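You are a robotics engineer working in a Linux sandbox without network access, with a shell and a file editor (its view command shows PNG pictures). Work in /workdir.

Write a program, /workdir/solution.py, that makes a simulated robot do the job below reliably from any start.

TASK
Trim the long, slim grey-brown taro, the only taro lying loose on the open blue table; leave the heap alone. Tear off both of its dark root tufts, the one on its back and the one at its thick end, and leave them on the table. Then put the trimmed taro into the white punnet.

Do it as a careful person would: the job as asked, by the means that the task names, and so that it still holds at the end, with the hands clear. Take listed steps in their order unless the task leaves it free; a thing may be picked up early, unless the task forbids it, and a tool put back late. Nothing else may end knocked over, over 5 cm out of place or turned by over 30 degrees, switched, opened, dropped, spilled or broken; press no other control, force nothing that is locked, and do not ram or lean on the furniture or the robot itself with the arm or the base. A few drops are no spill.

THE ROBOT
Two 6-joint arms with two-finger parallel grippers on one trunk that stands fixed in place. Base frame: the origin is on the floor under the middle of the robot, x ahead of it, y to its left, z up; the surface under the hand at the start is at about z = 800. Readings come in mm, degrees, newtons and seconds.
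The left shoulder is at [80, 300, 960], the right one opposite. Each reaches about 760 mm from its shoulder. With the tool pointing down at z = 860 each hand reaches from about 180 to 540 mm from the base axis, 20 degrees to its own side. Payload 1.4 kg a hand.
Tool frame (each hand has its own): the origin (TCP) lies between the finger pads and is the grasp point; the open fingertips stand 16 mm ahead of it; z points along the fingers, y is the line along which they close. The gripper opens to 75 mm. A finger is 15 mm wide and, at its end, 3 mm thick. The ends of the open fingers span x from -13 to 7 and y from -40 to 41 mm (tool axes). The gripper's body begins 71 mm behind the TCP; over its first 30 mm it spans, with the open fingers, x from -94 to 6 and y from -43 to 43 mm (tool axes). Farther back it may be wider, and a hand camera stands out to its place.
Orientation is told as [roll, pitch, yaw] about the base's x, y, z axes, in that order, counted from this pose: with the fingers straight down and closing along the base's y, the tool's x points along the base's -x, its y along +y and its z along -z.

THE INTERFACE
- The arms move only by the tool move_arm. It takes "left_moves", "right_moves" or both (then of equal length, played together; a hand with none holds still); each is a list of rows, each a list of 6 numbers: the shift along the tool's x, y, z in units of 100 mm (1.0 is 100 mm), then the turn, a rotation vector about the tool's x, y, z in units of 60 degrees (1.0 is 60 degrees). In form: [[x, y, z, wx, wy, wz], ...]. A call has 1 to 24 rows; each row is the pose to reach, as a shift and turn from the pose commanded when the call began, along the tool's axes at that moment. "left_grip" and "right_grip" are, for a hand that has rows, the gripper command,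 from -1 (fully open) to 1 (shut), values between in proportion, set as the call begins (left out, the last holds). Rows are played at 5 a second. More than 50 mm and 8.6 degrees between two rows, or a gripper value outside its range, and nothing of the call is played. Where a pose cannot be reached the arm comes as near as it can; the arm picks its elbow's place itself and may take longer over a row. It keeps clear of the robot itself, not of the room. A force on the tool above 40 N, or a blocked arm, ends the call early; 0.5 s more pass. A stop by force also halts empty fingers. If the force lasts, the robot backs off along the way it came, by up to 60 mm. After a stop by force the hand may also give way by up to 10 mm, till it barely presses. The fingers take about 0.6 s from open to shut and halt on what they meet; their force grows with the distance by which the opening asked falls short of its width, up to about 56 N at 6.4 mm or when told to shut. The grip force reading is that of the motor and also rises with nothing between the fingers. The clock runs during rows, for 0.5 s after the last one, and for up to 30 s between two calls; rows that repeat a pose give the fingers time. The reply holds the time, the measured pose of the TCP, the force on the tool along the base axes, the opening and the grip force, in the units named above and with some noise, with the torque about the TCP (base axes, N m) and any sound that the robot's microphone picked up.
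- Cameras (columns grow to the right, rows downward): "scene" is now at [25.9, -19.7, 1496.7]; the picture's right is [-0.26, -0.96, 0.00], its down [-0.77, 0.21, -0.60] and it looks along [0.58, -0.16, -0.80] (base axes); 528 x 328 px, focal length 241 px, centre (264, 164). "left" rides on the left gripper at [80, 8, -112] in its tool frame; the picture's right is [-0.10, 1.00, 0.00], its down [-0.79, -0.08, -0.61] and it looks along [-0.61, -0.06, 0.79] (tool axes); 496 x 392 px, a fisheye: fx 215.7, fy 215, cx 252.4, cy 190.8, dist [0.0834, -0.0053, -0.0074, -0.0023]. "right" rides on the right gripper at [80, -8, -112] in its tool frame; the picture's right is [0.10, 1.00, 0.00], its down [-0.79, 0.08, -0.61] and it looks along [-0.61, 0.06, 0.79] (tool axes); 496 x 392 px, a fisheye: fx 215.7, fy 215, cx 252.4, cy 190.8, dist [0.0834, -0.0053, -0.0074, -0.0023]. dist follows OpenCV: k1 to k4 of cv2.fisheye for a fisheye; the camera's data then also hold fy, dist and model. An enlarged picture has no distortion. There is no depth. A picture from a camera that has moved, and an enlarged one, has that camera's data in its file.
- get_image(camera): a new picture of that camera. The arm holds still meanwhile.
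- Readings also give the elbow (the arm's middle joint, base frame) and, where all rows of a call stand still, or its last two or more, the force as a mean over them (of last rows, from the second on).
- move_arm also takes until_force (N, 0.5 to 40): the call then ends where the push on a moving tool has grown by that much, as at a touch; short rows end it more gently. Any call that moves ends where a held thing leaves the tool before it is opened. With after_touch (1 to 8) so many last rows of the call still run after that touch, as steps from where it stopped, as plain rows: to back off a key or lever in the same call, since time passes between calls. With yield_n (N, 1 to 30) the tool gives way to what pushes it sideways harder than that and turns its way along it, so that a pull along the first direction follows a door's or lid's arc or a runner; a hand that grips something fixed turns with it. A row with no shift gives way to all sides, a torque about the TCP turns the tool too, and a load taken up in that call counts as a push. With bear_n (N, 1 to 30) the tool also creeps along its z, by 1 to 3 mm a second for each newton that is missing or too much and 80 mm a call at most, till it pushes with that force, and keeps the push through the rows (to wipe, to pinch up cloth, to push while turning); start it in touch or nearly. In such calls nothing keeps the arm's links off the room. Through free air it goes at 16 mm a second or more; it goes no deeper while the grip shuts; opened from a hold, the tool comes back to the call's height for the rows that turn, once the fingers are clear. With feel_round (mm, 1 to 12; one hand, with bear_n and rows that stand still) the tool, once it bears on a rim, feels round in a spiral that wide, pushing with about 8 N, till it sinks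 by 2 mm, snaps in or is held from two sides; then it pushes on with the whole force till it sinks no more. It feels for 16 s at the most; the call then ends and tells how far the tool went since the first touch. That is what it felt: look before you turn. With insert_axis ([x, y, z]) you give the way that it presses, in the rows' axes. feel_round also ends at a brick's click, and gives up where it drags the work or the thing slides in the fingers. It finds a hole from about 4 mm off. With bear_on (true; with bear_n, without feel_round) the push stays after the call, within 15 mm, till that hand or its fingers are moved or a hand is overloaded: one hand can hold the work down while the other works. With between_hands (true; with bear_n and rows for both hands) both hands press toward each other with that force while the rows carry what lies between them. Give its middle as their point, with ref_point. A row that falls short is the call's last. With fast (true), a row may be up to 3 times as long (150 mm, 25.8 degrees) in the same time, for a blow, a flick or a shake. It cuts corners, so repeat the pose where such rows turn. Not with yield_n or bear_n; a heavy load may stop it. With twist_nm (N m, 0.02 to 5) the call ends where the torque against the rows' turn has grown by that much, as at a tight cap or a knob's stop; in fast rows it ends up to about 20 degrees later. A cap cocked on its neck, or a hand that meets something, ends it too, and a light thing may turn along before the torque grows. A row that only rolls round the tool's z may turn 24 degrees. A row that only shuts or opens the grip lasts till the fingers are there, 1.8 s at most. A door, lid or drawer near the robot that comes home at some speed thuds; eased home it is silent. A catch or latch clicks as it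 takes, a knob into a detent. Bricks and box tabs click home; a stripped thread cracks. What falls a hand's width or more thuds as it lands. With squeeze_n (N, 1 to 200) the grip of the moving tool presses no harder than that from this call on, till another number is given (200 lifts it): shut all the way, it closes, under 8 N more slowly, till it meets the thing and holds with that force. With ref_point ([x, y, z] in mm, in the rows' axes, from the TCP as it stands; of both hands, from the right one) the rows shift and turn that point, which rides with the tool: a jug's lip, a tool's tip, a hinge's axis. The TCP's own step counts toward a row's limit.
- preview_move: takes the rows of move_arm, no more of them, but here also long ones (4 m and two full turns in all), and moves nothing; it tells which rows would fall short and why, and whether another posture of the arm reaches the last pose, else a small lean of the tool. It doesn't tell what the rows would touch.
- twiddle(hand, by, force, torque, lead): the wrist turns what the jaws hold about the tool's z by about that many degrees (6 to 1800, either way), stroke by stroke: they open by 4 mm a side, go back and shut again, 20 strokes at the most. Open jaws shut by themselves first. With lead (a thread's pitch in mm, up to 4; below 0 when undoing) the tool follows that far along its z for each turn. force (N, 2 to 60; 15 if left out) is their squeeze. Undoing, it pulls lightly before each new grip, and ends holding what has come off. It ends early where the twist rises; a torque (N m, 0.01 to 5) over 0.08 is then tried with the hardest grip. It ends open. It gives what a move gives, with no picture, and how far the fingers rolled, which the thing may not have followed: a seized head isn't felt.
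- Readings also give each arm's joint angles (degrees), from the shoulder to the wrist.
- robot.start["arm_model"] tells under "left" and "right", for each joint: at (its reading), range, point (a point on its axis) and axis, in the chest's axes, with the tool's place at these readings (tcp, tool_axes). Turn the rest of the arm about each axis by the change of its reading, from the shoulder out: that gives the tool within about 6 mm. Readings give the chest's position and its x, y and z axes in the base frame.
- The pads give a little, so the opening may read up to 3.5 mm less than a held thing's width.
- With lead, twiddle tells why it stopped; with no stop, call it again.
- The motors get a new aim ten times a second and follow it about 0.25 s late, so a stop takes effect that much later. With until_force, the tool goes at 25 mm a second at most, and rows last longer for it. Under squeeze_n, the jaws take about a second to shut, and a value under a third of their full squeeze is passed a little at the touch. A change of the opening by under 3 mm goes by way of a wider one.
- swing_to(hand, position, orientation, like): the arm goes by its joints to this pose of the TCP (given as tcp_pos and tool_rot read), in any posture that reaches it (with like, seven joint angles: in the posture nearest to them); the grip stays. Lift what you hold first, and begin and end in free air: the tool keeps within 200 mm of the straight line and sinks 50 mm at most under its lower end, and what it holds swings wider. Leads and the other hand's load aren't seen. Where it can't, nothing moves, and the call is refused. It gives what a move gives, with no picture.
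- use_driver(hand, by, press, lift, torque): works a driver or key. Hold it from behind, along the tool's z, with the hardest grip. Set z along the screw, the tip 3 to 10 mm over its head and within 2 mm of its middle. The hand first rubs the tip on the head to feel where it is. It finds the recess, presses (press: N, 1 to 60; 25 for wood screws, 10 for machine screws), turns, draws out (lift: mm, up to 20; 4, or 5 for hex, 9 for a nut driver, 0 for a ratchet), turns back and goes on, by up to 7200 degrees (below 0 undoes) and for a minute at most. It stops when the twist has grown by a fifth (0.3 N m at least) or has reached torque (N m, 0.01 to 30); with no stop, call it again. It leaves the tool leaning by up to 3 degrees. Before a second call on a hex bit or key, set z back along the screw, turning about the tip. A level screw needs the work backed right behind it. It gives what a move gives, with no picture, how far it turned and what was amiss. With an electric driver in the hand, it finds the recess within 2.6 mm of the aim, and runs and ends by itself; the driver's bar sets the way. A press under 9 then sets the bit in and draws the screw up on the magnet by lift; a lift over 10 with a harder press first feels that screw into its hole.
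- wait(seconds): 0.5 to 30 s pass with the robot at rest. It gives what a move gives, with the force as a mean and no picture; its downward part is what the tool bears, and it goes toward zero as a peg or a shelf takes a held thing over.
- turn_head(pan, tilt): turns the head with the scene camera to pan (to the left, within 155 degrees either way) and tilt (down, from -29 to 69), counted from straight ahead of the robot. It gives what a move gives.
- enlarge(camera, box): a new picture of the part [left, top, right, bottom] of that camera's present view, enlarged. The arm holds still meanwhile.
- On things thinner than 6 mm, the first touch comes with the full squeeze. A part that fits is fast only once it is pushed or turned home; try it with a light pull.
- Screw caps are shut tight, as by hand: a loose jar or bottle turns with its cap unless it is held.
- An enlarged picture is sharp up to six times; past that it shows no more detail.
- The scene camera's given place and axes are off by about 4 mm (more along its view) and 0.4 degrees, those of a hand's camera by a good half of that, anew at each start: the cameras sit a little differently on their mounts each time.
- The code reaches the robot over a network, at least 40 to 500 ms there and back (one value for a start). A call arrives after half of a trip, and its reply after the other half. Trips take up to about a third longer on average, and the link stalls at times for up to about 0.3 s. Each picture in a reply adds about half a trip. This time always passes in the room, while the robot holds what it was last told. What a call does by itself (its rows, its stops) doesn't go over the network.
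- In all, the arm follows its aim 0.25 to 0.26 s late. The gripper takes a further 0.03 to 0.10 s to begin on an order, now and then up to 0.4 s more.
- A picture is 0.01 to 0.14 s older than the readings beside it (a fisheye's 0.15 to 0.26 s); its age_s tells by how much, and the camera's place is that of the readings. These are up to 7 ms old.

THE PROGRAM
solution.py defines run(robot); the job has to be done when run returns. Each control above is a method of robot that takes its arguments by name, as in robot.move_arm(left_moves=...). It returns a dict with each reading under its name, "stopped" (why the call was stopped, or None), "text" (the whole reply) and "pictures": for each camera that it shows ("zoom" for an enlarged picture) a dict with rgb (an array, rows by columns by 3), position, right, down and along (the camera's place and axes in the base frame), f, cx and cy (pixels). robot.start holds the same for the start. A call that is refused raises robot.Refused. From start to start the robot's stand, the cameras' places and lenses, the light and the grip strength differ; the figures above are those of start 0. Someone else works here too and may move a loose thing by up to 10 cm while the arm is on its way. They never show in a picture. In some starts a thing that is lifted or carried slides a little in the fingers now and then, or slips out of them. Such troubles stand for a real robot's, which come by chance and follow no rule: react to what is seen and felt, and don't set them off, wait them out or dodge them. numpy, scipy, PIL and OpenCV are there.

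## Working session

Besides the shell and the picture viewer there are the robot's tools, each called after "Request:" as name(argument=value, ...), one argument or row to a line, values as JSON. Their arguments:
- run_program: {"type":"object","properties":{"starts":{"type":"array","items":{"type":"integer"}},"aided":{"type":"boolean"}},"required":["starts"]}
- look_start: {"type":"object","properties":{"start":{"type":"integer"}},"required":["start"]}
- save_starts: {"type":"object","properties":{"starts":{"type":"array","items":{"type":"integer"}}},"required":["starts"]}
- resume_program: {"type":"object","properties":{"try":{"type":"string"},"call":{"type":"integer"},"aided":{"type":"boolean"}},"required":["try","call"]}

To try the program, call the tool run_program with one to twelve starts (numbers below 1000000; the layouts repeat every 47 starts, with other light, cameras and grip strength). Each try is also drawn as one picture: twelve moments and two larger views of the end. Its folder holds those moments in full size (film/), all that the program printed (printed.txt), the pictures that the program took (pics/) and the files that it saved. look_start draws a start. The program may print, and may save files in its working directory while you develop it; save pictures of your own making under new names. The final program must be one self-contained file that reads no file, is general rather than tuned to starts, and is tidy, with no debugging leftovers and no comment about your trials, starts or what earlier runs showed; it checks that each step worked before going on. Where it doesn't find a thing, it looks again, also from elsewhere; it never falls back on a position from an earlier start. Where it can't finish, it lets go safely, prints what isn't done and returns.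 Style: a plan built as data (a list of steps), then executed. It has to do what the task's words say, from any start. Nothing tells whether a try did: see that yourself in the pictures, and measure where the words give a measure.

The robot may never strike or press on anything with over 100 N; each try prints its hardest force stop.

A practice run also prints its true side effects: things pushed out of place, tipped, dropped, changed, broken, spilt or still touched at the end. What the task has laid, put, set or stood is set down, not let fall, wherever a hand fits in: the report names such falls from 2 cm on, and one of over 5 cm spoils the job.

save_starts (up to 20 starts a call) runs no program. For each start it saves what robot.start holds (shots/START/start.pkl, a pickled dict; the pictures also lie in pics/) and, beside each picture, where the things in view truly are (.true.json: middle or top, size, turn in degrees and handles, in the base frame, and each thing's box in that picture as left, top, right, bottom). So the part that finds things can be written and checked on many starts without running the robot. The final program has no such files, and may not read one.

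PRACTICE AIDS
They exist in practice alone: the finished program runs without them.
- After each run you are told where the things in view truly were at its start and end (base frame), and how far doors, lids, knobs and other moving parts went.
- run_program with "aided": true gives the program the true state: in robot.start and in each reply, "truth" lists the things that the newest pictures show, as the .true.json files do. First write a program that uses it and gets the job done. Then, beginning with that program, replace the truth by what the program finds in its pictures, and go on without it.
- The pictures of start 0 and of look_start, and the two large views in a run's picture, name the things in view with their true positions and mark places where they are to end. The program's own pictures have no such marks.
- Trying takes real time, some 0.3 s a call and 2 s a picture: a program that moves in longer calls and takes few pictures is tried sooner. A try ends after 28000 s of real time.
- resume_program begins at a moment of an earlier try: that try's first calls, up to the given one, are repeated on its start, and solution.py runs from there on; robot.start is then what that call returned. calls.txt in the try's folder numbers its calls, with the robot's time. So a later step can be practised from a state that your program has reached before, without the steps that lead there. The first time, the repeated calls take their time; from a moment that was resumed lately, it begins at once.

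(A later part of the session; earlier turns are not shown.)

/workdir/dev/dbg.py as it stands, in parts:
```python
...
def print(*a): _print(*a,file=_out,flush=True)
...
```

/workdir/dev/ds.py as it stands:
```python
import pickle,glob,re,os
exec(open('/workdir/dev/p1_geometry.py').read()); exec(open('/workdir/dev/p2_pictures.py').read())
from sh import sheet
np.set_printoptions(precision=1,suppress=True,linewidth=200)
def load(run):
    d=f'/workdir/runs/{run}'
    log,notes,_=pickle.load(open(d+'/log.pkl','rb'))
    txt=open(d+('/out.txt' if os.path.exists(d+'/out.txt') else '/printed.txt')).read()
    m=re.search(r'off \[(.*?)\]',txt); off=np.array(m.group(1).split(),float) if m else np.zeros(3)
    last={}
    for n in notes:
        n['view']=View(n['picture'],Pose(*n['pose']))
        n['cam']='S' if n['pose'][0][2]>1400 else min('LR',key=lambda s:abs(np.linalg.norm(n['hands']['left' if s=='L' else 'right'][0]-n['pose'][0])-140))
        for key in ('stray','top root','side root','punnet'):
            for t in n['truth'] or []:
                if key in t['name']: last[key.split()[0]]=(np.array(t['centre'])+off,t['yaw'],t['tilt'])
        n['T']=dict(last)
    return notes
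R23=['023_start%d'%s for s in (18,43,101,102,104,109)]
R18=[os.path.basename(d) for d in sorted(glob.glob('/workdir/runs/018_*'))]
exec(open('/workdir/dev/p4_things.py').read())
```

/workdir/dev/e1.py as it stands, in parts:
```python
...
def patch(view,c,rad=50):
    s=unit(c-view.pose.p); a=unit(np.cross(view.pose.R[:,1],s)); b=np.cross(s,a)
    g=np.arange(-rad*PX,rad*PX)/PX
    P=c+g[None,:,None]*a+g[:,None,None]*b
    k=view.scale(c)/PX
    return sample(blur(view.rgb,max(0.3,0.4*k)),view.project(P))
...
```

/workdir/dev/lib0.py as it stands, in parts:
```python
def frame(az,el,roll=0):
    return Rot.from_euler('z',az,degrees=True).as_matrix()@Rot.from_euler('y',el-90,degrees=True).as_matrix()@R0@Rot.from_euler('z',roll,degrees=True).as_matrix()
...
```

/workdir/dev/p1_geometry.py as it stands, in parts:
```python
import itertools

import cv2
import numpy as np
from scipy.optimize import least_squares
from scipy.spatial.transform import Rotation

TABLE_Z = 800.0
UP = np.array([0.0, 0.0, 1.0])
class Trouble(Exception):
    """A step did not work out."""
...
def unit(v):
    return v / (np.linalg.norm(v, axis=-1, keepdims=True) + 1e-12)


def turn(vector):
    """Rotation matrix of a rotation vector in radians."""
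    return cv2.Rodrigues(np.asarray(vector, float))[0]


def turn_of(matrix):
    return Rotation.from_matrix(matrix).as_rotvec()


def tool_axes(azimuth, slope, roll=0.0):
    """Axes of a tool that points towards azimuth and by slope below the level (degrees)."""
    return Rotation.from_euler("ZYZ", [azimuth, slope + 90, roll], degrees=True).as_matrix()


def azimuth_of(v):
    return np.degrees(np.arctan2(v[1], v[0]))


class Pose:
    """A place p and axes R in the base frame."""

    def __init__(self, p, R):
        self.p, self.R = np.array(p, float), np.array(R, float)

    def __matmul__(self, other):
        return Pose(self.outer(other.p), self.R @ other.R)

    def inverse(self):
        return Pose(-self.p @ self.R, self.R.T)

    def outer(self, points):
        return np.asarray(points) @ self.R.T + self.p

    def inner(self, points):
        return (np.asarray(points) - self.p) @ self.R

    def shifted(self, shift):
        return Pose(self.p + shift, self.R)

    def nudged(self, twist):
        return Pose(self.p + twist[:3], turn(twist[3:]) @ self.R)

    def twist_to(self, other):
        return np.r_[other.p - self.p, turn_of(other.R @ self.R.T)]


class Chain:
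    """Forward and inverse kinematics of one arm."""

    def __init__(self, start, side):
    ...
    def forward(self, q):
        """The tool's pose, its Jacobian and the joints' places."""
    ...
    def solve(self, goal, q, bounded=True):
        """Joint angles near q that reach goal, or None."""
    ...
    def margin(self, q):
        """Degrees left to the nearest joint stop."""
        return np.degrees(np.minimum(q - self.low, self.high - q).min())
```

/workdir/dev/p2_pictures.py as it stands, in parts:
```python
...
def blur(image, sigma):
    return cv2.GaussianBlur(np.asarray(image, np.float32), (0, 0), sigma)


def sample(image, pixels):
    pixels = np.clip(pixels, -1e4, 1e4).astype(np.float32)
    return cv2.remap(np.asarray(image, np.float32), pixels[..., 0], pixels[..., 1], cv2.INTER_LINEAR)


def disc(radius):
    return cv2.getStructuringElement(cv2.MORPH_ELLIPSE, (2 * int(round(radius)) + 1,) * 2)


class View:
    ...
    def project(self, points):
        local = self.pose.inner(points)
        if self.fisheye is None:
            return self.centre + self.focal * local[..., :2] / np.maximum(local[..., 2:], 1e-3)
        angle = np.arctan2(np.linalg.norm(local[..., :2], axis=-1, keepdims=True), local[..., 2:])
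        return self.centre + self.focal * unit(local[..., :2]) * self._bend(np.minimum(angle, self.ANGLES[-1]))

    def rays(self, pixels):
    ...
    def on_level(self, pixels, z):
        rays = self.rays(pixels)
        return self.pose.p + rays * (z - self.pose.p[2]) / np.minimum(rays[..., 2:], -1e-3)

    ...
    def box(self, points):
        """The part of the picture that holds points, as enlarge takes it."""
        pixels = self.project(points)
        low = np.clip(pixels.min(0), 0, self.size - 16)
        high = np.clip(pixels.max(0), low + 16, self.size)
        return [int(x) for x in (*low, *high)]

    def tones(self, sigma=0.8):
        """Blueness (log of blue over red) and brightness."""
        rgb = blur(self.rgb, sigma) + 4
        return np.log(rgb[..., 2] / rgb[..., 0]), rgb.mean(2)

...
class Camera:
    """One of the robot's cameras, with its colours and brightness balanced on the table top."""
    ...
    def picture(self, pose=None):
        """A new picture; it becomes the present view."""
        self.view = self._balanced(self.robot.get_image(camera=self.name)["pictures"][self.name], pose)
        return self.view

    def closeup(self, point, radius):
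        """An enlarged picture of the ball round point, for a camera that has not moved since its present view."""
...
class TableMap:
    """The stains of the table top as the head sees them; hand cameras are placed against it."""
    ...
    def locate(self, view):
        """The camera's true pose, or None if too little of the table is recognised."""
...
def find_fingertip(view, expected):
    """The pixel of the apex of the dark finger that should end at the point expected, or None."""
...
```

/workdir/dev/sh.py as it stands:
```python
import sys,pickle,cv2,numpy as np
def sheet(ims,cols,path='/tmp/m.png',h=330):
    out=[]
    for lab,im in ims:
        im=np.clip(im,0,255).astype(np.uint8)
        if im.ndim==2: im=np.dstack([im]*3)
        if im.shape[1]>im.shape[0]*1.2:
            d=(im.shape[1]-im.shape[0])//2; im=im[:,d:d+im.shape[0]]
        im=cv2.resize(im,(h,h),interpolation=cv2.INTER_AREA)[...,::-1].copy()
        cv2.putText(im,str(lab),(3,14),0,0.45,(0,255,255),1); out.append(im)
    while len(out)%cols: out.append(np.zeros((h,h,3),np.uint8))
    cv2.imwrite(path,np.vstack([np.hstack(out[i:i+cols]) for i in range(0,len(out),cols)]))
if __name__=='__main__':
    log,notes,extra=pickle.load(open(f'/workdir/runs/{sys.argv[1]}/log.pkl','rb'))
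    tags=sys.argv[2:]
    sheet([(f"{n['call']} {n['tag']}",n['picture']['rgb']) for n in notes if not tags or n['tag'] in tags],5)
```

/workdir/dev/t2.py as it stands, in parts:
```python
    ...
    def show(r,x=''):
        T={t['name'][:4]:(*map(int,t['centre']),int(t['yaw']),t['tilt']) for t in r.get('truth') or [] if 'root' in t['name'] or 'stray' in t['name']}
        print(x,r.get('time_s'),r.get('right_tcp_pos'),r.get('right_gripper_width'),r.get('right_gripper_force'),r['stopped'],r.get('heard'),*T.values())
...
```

```bash
cd /workdir/dev; cp p1_geometry.py p1_old.txt; cp p3_robot.py p3_old.txt; python3 - <<'E'
s=open('p1_geometry.py').read()
s=s.replace('''import itertools

import cv2
import numpy as np
from scipy.optimize import least_squares
''','''"""Tear the two root tufts off the loose taro, leave them on the table and put the taro into the punnet.

The left hand holds the taro down while the right one pinches each tuft off; the right one then packs it.
Lengths are in millimetres and angles in degrees, except for joint angles and rotation vectors (radians).
"""
import itertools
from collections import namedtuple

import cv2
import numpy as np
from scipy.optimize import least_squares
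from scipy.spatial import cKDTree
''')
s=s.replace('''class Pose:
    """A place''','''def wrapped(angle):
    return (angle + 180) % 360 - 180


def wire(corners, spacing):
    """Points along a closed polygon."""
    corners = np.array(corners, float)
    return np.vstack([np.linspace(a, b, int(np.linalg.norm(b - a) / spacing) + 1, endpoint=False)
                      for a, b in zip(corners, np.roll(corners, -1, 0))])


def block(low, high, spacing):
    """Points that fill a box."""
    return np.array(list(itertools.product(*(np.linspace(a, b, int((b - a) / spacing) + 2) for a, b in zip(low, high)))))


def ranked(*options):
    """All combinations of the options, those nearest to the first value of each coming first."""
    best = [option[0] for option in options]
    return sorted(itertools.product(*options), key=lambda choice: np.abs(np.subtract(choice, best)).sum())


BALL = unit(block([-1] * 3, [1] * 3, 0.7))


class Pose:
    """A place''')
s=s.replace('''    def nudged(self, twist):''','''    def raised(self, height):
        return self.shifted(height * UP)

    def backed(self, distance):
        return self.shifted(-distance * self.R[:, 2])

    def nudged(self, twist):''')
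s=s.replace('''    def twist_to(self, other):
        return np.r_[other.p - self.p, turn_of(other.R @ self.R.T)]
''','''    def twist_to(self, other):
        return np.r_[other.p - self.p, turn_of(other.R @ self.R.T)]


def level_pose(place, heading):
    return Pose(place, turn(np.radians(heading) * UP))
''')
open('p1_geometry.py','w').write(s)
E
cat > p3_robot.py <<'E'
# ------------------------------------------------------------------ the robot

class Hand:
    """One arm. Poses are true ones: the readings, corrected by what its camera saw of the table."""

    FULL_OPENING = 75.0
    FRICTION_LAG = np.radians([0.25, 0.65, 0.5, 0.4, 0.35, 0.35])
    JOINT_DOUBT = np.radians([0.7, 0.7, 0.7, 2.5, 2.5, 3.0])
    FINGER = wire([(5, 16), (-6, 16), (-22, 0), (-42, -20), (-60, -40), (-85, -55), (-100, -60), (3, -60)], 7)
    BODY = np.vstack([block((-98, -45, -92), (3, 45, -60), 14), block((-75, -29, -150), (-18, 29, -92), 20),
                      block((-18, -12, -128), (70, 12, -114), 20)])

    def __init__(self, rig, side):
        self.rig, self.side = rig, side
        self.outward = 1 if side == "left" else -1
        self.chain = Chain(rig.robot.start, side)
        self.q, self.lag = self.chain.home, np.zeros(6)
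        self.bias = np.zeros(9)  # six joint offsets and a shift
        self.doubt = np.diag(np.r_[self.JOINT_DOUBT, 8.0, 8.0, 4.0] ** 2)
        self.take_readings()
        self.q_seen, self.home = self.q, self.pose
        self.camera = Camera(rig.robot, side)
        self.mount, self.calibrated = self.read.inverse() @ self.camera.view.pose, False
        self.load = None

    def reading(self, name):
        return self.rig.readings[f"{self.side}_{name}"]

    @property
    def opening(self):
        return self.reading("gripper_width")

    def take_readings(self):
        turned = Rotation.from_euler("xyz", self.reading("tool_rot"), degrees=True).as_matrix()
        self.read = Pose(self.reading("tcp_pos"), turned @ np.diag([-1.0, 1.0, -1.0]))
        angles = np.radians(self.reading("joint angles"))[self.chain.joints]
        self.q = self.chain.solve(self.read, angles, bounded=False)

    def pose_at(self, q):
        return self.chain.forward(q + self.bias[:6])[0].shifted(self.bias[6:])

    @property
    def pose(self):
        return self.pose_at(self.q)

    def shape(self, opening=None):
        """Points on the fingers, body, camera and load, in the tool frame."""
        x, z = self.FINGER.T
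        inner = np.full(len(z), (self.opening if opening is None else opening) / 2)
        outer = inner + np.interp(z, (-55, -20, 0, 16), (25, 10, 6, 3))
        parts = [np.c_[x, y, z] for y in (inner, outer, -inner, -outer)]
        parts += [self.BODY, (85, 8 * self.outward, -122) + 17 * BALL]
        return np.vstack(parts + ([self.load.points] if self.load else []))

    def joints_for(self, goal, near):
        """The joint readings at which the tool is truly at goal, or None."""
        offsets = self.bias[:6]
        q = self.chain.solve(goal.shifted(-self.bias[6:]), near + offsets)
        return None if q is None or self.chain.margin(q - offsets) < 0 else q - offsets

    def posture_for(self, goal, margin=2.0):
        """Joint readings for goal that stay margin degrees off the joint stops, or None."""
        for roll in (0.0, 1.4, -1.4):
            q = self.joints_for(goal, np.r_[self.chain.home[:5], roll])
            if q is not None:
                return q if self.chain.margin(q) >= margin else None
        return None

    def calibrate(self):
        """Find where the camera sits on the hand from the open fingertips."""
        view = self.camera.closeup(self.camera.view.pose.outer(self.mount.inner([0, 0, 10])), 56)
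        view.pose = self.mount
        tips = np.array([[5.2, y * (self.opening / 2 + 2.0), 16.0] for y in (-1, 1)])
        found = [find_fingertip(view, tip) for tip in tips]
        if all(apex is not None for apex in found):
            fit = least_squares(lambda x: (view.project(tips - x) - found).ravel(), np.zeros(3))
            if np.abs(fit.fun).max() < 2.5 and np.linalg.norm(fit.x) < 12:
                self.mount, self.calibrated = self.mount.shifted(fit.x), True

    def look(self):
        """Take a picture and correct the pose by it; False if the table was not recognised."""
        view = self.camera.picture(self.pose @ self.mount)
        if not self.calibrated and self.opening > self.FULL_OPENING - 3:
            self.calibrate()
        located = self.rig.map.locate(view)
        if located is None:
            return False
        view.pose = located
        travel = min(1.0, np.abs(self.q - self.q_seen).max() / 0.6) + 0.1
        self.doubt += np.diag(np.r_[0.25 * self.JOINT_DOUBT, 1.5, 1.5, 1.5] ** 2) * travel ** 2
        gains = np.hstack([self.chain.forward(self.q + self.bias[:6])[1], np.eye(6, 3)])
        noise = np.diag([0.1] * 3 + [0.001] * 3) ** 2
        kalman = self.doubt @ gains.T @ np.linalg.inv(gains @ self.doubt @ gains.T + noise)
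        for _ in range(3):
            self.bias = self.bias + kalman @ self.pose.twist_to(located @ self.mount.inverse())
        self.doubt = self.doubt - kalman @ gains @ self.doubt
        self.q_seen = self.q
        return True

    def _play(self, commands, **options):
        """Play joint commands as rows; returns why the call stopped, or None."""
        origin = self.chain.forward(self.q + self.lag)[0].inverse()
        poses = [origin @ self.chain.forward(q)[0] for q in commands]
        rows = [[*(pose.p / 100).tolist(), *(np.degrees(turn_of(pose.R)) / 60).tolist()] for pose in poses]
        reply = self.rig.call("move_arm", **{f"{self.side}_moves": rows}, **options)
        self.lag = np.zeros(6) if reply["stopped"] else commands[-1] - self.q
        return reply["stopped"]

    def follow(self, path):
        """Go through joint positions, a row each, leading the joints by their friction."""
        commands, lag, before = [], self.lag, self.q
        for q in path:
            limit = np.maximum(self.FRICTION_LAG, np.abs(lag) - 0.25 * np.abs(q - before))
            lag = np.clip(lag + q - before, -limit, limit)
            commands.append(q + lag)
            before = q
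        for first in range(0, len(commands), 24):
            stopped = self._play(commands[first:first + 24])
            if stopped:
                raise Trouble(f"the {self.side} hand was stopped: {stopped}")

    def line(self, q, goal, step):
        """Joint positions along the straight way from q to goal, step millimetres apart, or None."""
        start = self.pose_at(q)
        twist = start.twist_to(goal)
        count = int(max(np.linalg.norm(twist[:3]) / step, np.linalg.norm(twist[3:]) / min(0.1, step / 100))) + 2
        path = [q]
        for i in range(count):
            path.append(self.joints_for(start.nudged(twist * (i + 1) / count), path[-1]))
            if path[-1] is None:
                return None
        return path[1:]

    def sweep(self, q, goal, step):
        """Joint positions along which all joints turn evenly from q to goal, or None."""
        end = self.posture_for(goal, 0)
        if end is None:
            return None
        poses = [self.pose_at(between) for between in np.linspace(q, end, 11)]
        twists = np.array([a.twist_to(b) for a, b in zip(poses, poses[1:])])
        count = 10 * max(np.linalg.norm(twists[:, :3], axis=1).max() / step,
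                         np.linalg.norm(twists[:, 3:], axis=1).max() / 0.1)
        return list(np.linspace(q, end, int(count) + 3)[1:])

    def move(self, goal, step=12.0):
        """Go straight to goal."""
        path = self.line(self.q, goal, step)
        if path is None:
            raise Trouble(f"the {self.side} hand cannot reach {np.round(goal.p)}")
        self.follow(path)

    def settle(self, goal, within=1.2, step=5.0):
        """Creep through free air until the tool is that near to goal."""
        for _ in range(6):
            if np.linalg.norm(goal.p - self.pose.p) <= within:
                return
            self.move(goal, step)
        if np.linalg.norm(goal.p - self.pose.p) > within + 4:
            raise Trouble(f"the {self.side} hand is held up")

    def tug(self, twist):
        """Move the command on by twist in four rows, however far the tool trails it."""
        q = self.q + self.lag
        pose, commands = self.pose_at(q), []
        for _ in range(4):
            pose = pose.nudged(twist / 4)
            q = self.joints_for(pose, q)
            if q is None:
                raise Trouble(f"the {self.side} hand cannot pull any farther")
            commands.append(q)
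        return self._play(commands)

    def grip(self, opening):
        """Open the fingers to opening; 0 shuts them. Returns the opening reached."""
        command = float(np.clip(1 - 2 * opening / self.FULL_OPENING, -1, 1))
        self._play([self.q + self.lag] * (5 if opening == 0 else 3), **{f"{self.side}_grip": command})
        return self.opening


class Rig:
    """The robot: its head, its two hands and the latest readings."""

    def __init__(self, robot):
        self.robot, self.readings = robot, robot.start
        self.map = TableMap()
        robot.turn_head(pan=5, tilt=55)
        self.head = Camera(robot, "scene")
        self.left, self.right = self.hands = Hand(self, "left"), Hand(self, "right")

    def call(self, name, **arguments):
        self.readings = getattr(self.robot, name)(**arguments)
        for hand in self.hands:
            hand.take_readings()
        return self.readings

    def other(self, hand):
        return self.left if hand is self.right else self.right


E
cat > p4_things.py <<'E'
# ------------------------------------------------------------------ the things

def blobs(mask, smallest):
    """The connected parts of mask that have at least smallest pixels."""
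    count, labels, stats, _ = cv2.connectedComponentsWithStats(mask.astype(np.uint8))
    return [labels == i for i in range(1, count) if stats[i, cv2.CC_STAT_AREA] >= smallest]


def morph(mask, operation, radius):
    return cv2.morphologyEx(mask.astype(np.uint8), operation, disc(radius)) > 0


def pixels_of(mask):
    return np.argwhere(mask)[:, ::-1].astype(np.float32)


def find_lumps(view, smallest, largest):
    """Places of the dark brown things on the open table whose outline covers so many square millimetres."""
    blueness, brightness = view.tones(0.6)
    places = []
    for part in blobs(morph((blueness < -0.1) & (brightness < 150), cv2.MORPH_OPEN, 1), 8):
        place = view.on_level(pixels_of(part).mean(0), TABLE_Z + 12)
        scale = view.scale(place)
        if smallest < part.sum() / scale ** 2 < largest and np.linalg.norm(place[:2]) < 900:
            around = morph(part, cv2.MORPH_DILATE, 20 * scale) & ~morph(part, cv2.MORPH_DILATE, 6 * scale)
            dark = np.median(brightness[part]) < 0.65 * np.percentile(brightness[around], 75)
            if dark and (blueness[around] > 0.1).mean() > 0.5:
                places.append(place)
    return places


class Patch(View):
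    """The surroundings of a point at a fixed scale, with maps of what is brown and of root fibres."""

    SCALE, RADIUS, FIBROUS = 2.5, 60, 0.3

    def __init__(self, view, point):
        sight = point - view.pose.p
        right = unit(np.cross(view.pose.R[:, 1], sight))
        half = int(self.SCALE * self.RADIUS)
        super().__init__({"rgb": np.zeros((2 * half, 2 * half, 3)), "f": self.SCALE * np.linalg.norm(sight),
                          "cx": half, "cy": half, "right": right, "down": np.cross(unit(sight), right),
                          "along": unit(sight), "position": view.pose.p})
        source = view.project(self.pose.p + 100 * self.rays(self.pixels()))
        self.rgb = sample(blur(view.rgb, max(0.3, 0.4 * view.scale(point) / self.SCALE)), source)
        shown = morph(sample(np.ones(view.rgb.shape[:2]), source) > 0.99, cv2.MORPH_ERODE, 5)
        self.brown = morph(self.tones()[0] < -0.25, cv2.MORPH_OPEN, 1)
        shade = blur(np.log(self.rgb[..., :2].mean(2) + 6), 0.5)
        lines = cv2.morphologyEx(shade, cv2.MORPH_CLOSE, disc(3)) - cv2.morphologyEx(shade, cv2.MORPH_OPEN, disc(3))
        self.fibres = blur(np.minimum(lines, 0.8) * shown * morph(self.brown, cv2.MORPH_DILATE, 3), 5)

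    @classmethod
    def take(cls, camera, point):
        return cls(camera.closeup(point, cls.RADIUS), point)

    def fibres_at(self, points):
        u, v = np.clip(np.round(self.project(points)), 0, self.size - 1).astype(int).T
        return self.fibres[v, u]

    def skin_outline(self):
        """The outline, without tufts, of the tuber nearest to the middle, or None."""
        fibrous = self.fibres > self.FIBROUS
        filled = morph(self.brown | fibrous, cv2.MORPH_CLOSE, 2)
        parts = blobs(morph(filled, cv2.MORPH_OPEN, 4.5 * self.SCALE), 500 * self.SCALE ** 2)
        if not parts:
            return None
        solid = min(parts, key=lambda part: np.linalg.norm(pixels_of(part).mean(0) - self.centre))
        skin = blobs(morph(solid & ~fibrous, cv2.MORPH_OPEN, 6), 40 * self.SCALE ** 2)
        return cv2.convexHull(pixels_of(np.any(skin, 0)))[:, 0] if skin else None

    def clump_ray(self, point):
        """The line of sight to the middle of the fibres round point."""
        pixels = self.pixels()
        near = np.linalg.norm(pixels - self.project(point), axis=-1) < 18 * self.SCALE
        weights = near * np.clip(self.fibres - 0.7 * self.FIBROUS, 0, 0.1) + 1e-12
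        return self.rays(np.tensordot(weights, pixels) / weights.sum())


def triangulate(patches, point):
    """The middle of the clump of fibres near point."""
    for _ in range(4):
        across = [np.eye(3) - np.outer(ray, ray) for ray in (patch.clump_ray(point) for patch in patches)]
        point = point + np.linalg.solve(sum(across) + 0.001 * np.eye(3),
                                        sum(a @ (patch.pose.p - point) for a, patch in zip(across, patches)))
    return point


class Taro:
    """The tuber's body, lying level. Its frame has x towards the thick end and z up."""

    def __init__(self, frame, length, radius):
        self.frame, self.length, self.radius = frame, length, radius
        self.centre, self.axis = frame.p, frame.R[:, 0]
        self.heading = azimuth_of(self.axis)
        self.halves = np.array([length / 2, radius, radius])

    @classmethod
    def measure(cls, patch, height=None, heading=None):
        """The tuber in patch, or None. It lies on the table unless height is given; heading tells its ends apart."""
        outline = patch.skin_outline()
        if outline is None:
            return None
        radius = 20.0
        for _ in range(4):
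            flat = patch.on_level(outline, height or TABLE_Z + radius)
            m = cv2.moments((flat - flat[0])[:, :2].astype(np.float32))
            centre = flat[0] + np.array([m["m10"], m["m01"], 0]) / m["m00"]
            sight = centre - patch.pose.p
            stretch = sight[:2] / sight[2] * radius / 2  # a slanting view draws the outline out along it
            spread = np.array([[m["mu20"], m["mu11"]], [m["mu11"], m["mu02"]]]) / m["m00"]
            variances, axes = np.linalg.eigh(spread - np.outer(stretch, stretch))
            across, along = 2 * np.sqrt(np.clip(variances, 1, 1e3))
            radius = (radius + across) / 2
        x, y = axis = axes[:, 1]
        if heading is None:
            taper = m["mu30"] * x ** 3 + 3 * m["mu21"] * x * x * y + 3 * m["mu12"] * x * y * y + m["mu03"] * y ** 3
            flip = taper > 0
        else:
            flip = abs(wrapped(azimuth_of(axis) - heading)) > 90
        plausible = 12 < radius < 27 and 1.1 * radius < along < 45
        return cls(level_pose(centre, azimuth_of(axis) + 180 * flip), 2 * along, radius) if plausible else None

    def moved(self, motion):
        return Taro(motion @ self.frame, self.length, self.radius)

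    def surface(self, beyond=0.0):
        return self.frame.outer(BALL * (self.halves + beyond))

    def hides(self, points, eye):
        """Whether the body lies between points and eye."""
        start, end = self.frame.inner(points) / self.halves, self.frame.inner(eye) / self.halves
        way = unit(end - start)
        nearest = start + way * np.maximum(0, -(start * way).sum(-1, keepdims=True))
        return np.linalg.norm(nearest, axis=-1) < 0.8

    def find_tufts(self, patches):
        """The root tufts on or right beside the body that all patches show."""
        local = block(-self.halves - 14, self.halves + 14, 2)
        off_skin = np.linalg.norm(local, axis=1) * (1 - 1 / (np.linalg.norm(local / self.halves, axis=1) + 1e-6))
        points = self.frame.outer(local[(2 < off_skin) & (off_skin < 13)])
        points = points[points[:, 2] > TABLE_Z + 4]
        votes = np.min([patch.fibres_at(points) * ~self.hides(points, patch.pose.p) for patch in patches], 0)
        tufts = []
        while votes.max() > Patch.FIBROUS:
            seed = points[votes.argmax()]
            place = triangulate(patches, seed)
            votes[(np.linalg.norm(points - place, axis=1) < 24) | (np.linalg.norm(points - seed, axis=1) < 12)] = 0
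            local = self.frame.inner(place)
            if all(np.linalg.norm(local - tuft.local) > 15 for tuft in tufts):
                normal = unit(local / self.halves)
                tufts.append(Tuft("end" if normal[0] > 0.5 else "back", local, normal))
        return tufts


Tuft = namedtuple("Tuft", "kind local normal")  # its middle and the way it stands out, in the taro's frame


class Punnet:
    """The white punnet. Its frame is on the table under its middle."""

    HEIGHT, FLOOR = 55.0, 4.0

    def __init__(self, frame, halves):
        self.frame, self.halves = frame, halves
        self.centre = frame.p
        self.walls = np.vstack([self.rim(0), self.rim(8), self.rim(6, 0.7), self.rim(8, 0.4), self.rim(10, 0.1)])

    @classmethod
    def candidates(cls, view):
        """The white rectangles of about a punnet's size in view."""
        white = (blur(view.rgb, 0.6).min(2) > 165) & (view.tones(0.6)[0] < 0.2)
        found = []
        for part in blobs(white, 100):
            flat = view.on_level(cv2.convexHull(pixels_of(part))[:, 0], TABLE_Z + cls.HEIGHT)[:, :2].astype(np.float32)
            centre, size, heading = cv2.minAreaRect(flat)
            if 100 < min(size) and max(size) < 240 and cv2.contourArea(flat) > 0.9 * size[0] * size[1]:
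                found.append(cls(level_pose([*centre, TABLE_Z], heading), np.array(size) / 2))
        return found

    def rim(self, inset, level=1.0):
        x, y = self.halves - inset
        z = level * self.HEIGHT
        return self.frame.outer(wire([(x, y, z), (-x, y, z), (-x, -y, z), (x, -y, z)], 6))

    def is_hollow(self, view):
        """Whether shaded walls lie within the rim."""
        rim, walls = (sample(view.tones()[1], view.project(self.rim(inset))[None]) for inset in (4, 18))
        return np.percentile(walls, 30) < 0.92 * np.median(rim)

    def is_in_place(self, view):
        """Whether no table shows where the rim should be."""
        return (sample(view.tones()[0], view.project(self.rim(7))[None]) > 0.2).mean() < 0.08

    def contents(self, view):
        """The places of the brown things in it, with the areas of their outlines, the largest first."""
        blueness, brightness = view.tones()
        inside = np.abs(self.frame.inner(view.on_level(view.pixels(), TABLE_Z + self.HEIGHT)))[..., :2] < self.halves
        scale = view.scale(self.centre)
        parts = blobs(inside.all(-1) & (blueness < -0.25) & (brightness < 140), 100 * scale ** 2)
        return [(view.on_level(pixels_of(part).mean(0), TABLE_Z + 22), part.sum() / scale ** 2)
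                for part in sorted(parts, key=np.sum, reverse=True)]


E
cat > e8.py <<'E'
from ds import *
exec(open('p3_robot.py').read())
from types import SimpleNamespace as NS
for run in R23:
    N=load(run); out=[]
    v=N[1]['view']; P=Punnet.candidates(v)[0]
    rim, walls = (sample(v.tones()[1], v.project(P.rim(inset))[None]) for inset in (4, 18))
    print(run,(P.centre-N[1]['T']['punnet'][0])[:2],P.halves*2,round(np.percentile(walls,30)/np.median(rim),2),[round((sample(N[i]['view'].tones()[0], N[i]['view'].project(P.rim(7))[None]) > 0.2).mean(),2) for i in (1,31,32)],[(p-N[32]['T']['stray'][0],int(a)) for p,a in P.contents(N[32]['view'])],len(find_lumps(N[33]['view'],150,1100)))
    for i in (11,13,21):
        H=N[i]['hands']; pts=[]
        for s,o in (('left',1),('right',-1)):
            h=NS(FINGER=Hand.FINGER,BODY=Hand.BODY,outward=o,load=None,opening=H[s][2]); pts.append(Pose(*H[s][:2]).outer(Hand.shape(h)))
        d,j=cKDTree(pts[0]).query(pts[1]); k=d.argmin()
        out.append(f"gap {d[k]:.1f} at R{Pose(*H['right'][:2]).inner(pts[1][k])} low {pts[0][:,2].min():.0f} {pts[1][:,2].min():.0f}")
    print('   ',*out)
E
python3 e8.py; grep -c False ../runs/023_*/out.txt; grep -h False ../runs/023_*/out.txt | cut -c1-90
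```

```text
023_start18 [-0.7  1.9] [188.7 139.8] 0.72 [np.float64(0.0), np.float64(0.07), np.float64(0.0)] [(array([-6.7, -0.8,  1. ]), 1678)] 2
    gap 4.3 at R[ 5. 20. 16.] low 808 812 gap 5.6 at R[-100.    10.6  -60. ] low 807 811 gap 19.3 at R[ -6.  -20.1  16. ] low 808 806
023_start43 [-1.5  1.2] [188.9 138.7] 0.76 [np.float64(0.0), np.float64(0.0), np.float64(0.01)] [(array([-8.3, -1.8,  1. ]), 1634)] 2
    gap 6.8 at R[ 5. 20. 16.] low 807 815 gap 4.9 at R[-100.   10.  -60.] low 807 815 gap 19.3 at R[ -6.  -19.9  16. ] low 807 811
023_start101 [ 3.3 -1.4] [141.8 192.9] 0.84 [np.float64(0.0), np.float64(0.01), np.float64(0.01)] [(array([-1.5, -3.1,  0. ]), 1728)] 2
    gap 3.6 at R[-100.   20.  -60.] low 808 815 gap 3.6 at R[-100.    10.5  -60. ] low 808 815 gap 18.3 at R[ -6. -20.  16.] low 811 814
023_start102 [1.2 1.4] [140.3 189.9] 0.71 [np.float64(0.0), np.float64(0.0), np.float64(0.0)] [(array([-3.3, -0.7,  1. ]), 1575)] 2
    gap 3.2 at R[ 5.  22.9 16. ] low 806 812 gap 3.5 at R[-100.    10.4  -60. ] low 806 812 gap 19.1 at R[ -6.  -19.9  16. ] low 808 810
023_start104 [0.5 1.6] [138.7 189.6] 0.74 [np.float64(0.0), np.float64(0.0), np.float64(0.0)] [(array([-4.1, -1.3,  1. ]), 1569)] 2
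    gap 3.0 at R[ 5. 20. 16.] low 808 813 gap 6.4 at R[-100.    10.4  -60. ] low 808 812 gap 17.3 at R[ -6. -20.  16.] low 808 808
023_start109 [-2.9  3.9] [186.6 137.1] 0.74 [np.float64(0.0), np.float64(0.0), np.float64(0.0)] [(array([-9.9,  2.2,  1. ]), 1632)] 2
    gap 3.7 at R[ 5. 20. 16.] low 807 812 gap 5.3 at R[-100.    10.3  -60. ] low 807 812 gap 17.9 at R[ -6.  -19.9  16. ] low 809 810
../runs/023_start101/out.txt:0
../runs/023_start102/out.txt:1
../runs/023_start104/out.txt:0
../runs/023_start109/out.txt:0
../runs/023_start18/out.txt:0
../runs/023_start43/out.txt:0
False [180] right p [639.2 -34.  892.9] err [-47.8   0.3 -42.4] F [-6.6, -2.1, -0.2] w 34.
```

```bash
cd /workdir/dev; cat > e9.py <<'E'
from ds import *
log,_,_=pickle.load(open('/workdir/runs/023_start101/log.pkl','rb'))
C=Chain(log[0][2],'left'); print(np.degrees(C.low),np.degrees(C.high))
for P,az in (((385,70,823),-103),((457,85,823),-92),((557,135,823),-92),((485,70,823),-103)):
    for sl in (44,48,52,56):
        q=C.solve(Pose(P,tool_axes(az,sl,180)),np.r_[C.home[:5],1.4],bounded=False); q2=C.solve(Pose(P,tool_axes(az,sl,180)),np.r_[C.home[:5],-1.4],bounded=False)
        pts=C.forward(q)[2]
        print(P,az,sl,np.degrees(q),round(C.margin(q),1),round(C.margin(q2),1),pts[3:,2])
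E
python3 e9.py
```

```text
[-148.  -88.    2.  -88.    2. -118.] [173. 118. 175.  88. 178. 118.]
(385, 70, 823) -103 44 [ 13.1  40.5 108.8  30.6  44.   90.2] 27.8 27.8 [980.8 906.9 882.4]
(385, 70, 823) -103 48 [ 14.1  38.8 108.8  31.4  48.   91.4] 26.6 26.6 [991.1 917.8 890.9]
(385, 70, 823) -103 52 [ 15.1  37.2 108.8  32.4  52.   92.7] 25.3 25.3 [1000.9  928.1  899.1]
(385, 70, 823) -103 56 [ 16.3  35.8 108.5  33.5  56.1  94. ] 24.0 24.0 [1010.2  937.8  907. ]
(457, 85, 823) -92 44 [  9.1  45.3  99.5  27.9  44.5 100.2] 17.8 17.8 [980.2 911.9 882.4]
(457, 85, 823) -92 48 [ 10.   44.   98.9  29.9  48.5 100.7] 17.3 17.3 [990.5 922.  890.9]
(457, 85, 823) -92 52 [ 11.   42.9  98.2  32.   52.5 101.3] 16.7 16.7 [1000.4  931.7  899.1]
(457, 85, 823) -92 56 [ 12.   42.   97.3  34.   56.6 102. ] 16.0 16.0 [1009.7  940.8  907. ]
(557, 135, 823) -92 44 [ 1.7 67.5 54.9 58.  44.  89.6] 28.4 28.5 [980.8 906.6 882.4]
(557, 135, 823) -92 48 [ 2.4 66.1 55.1 58.4 48.  90.5] 27.5 27.5 [991.1 917.4 890.9]
(557, 135, 823) -92 52 [ 3.2 65.  55.1 59.  52.  91.5] 26.5 -29.5 [1000.9  927.6  899.1]
(557, 135, 823) -92 56 [ 4.  64.1 54.7 59.8 56.  92.5] 25.5 25.5 [1010.2  937.2  907. ]
(485, 70, 823) -103 44 [10.3 58.8 72.3 51.6 44.1 86.1] 31.9 -46.8 [980.8 904.9 882.4]
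(485, 70, 823) -103 48 [11.1 57.3 72.7 51.7 48.  87.4] 30.6 -47.2 [991.1 915.9 890.9]
(485, 70, 823) -103 52 [11.9 55.9 73.  51.9 52.  88.6] 29.4 -47.5 [1000.9  926.4  899.1]
(485, 70, 823) -103 56 [12.9 54.7 73.  52.4 56.  89.8] 28.2 -47.5 [1010.2  936.2  907. ]
```

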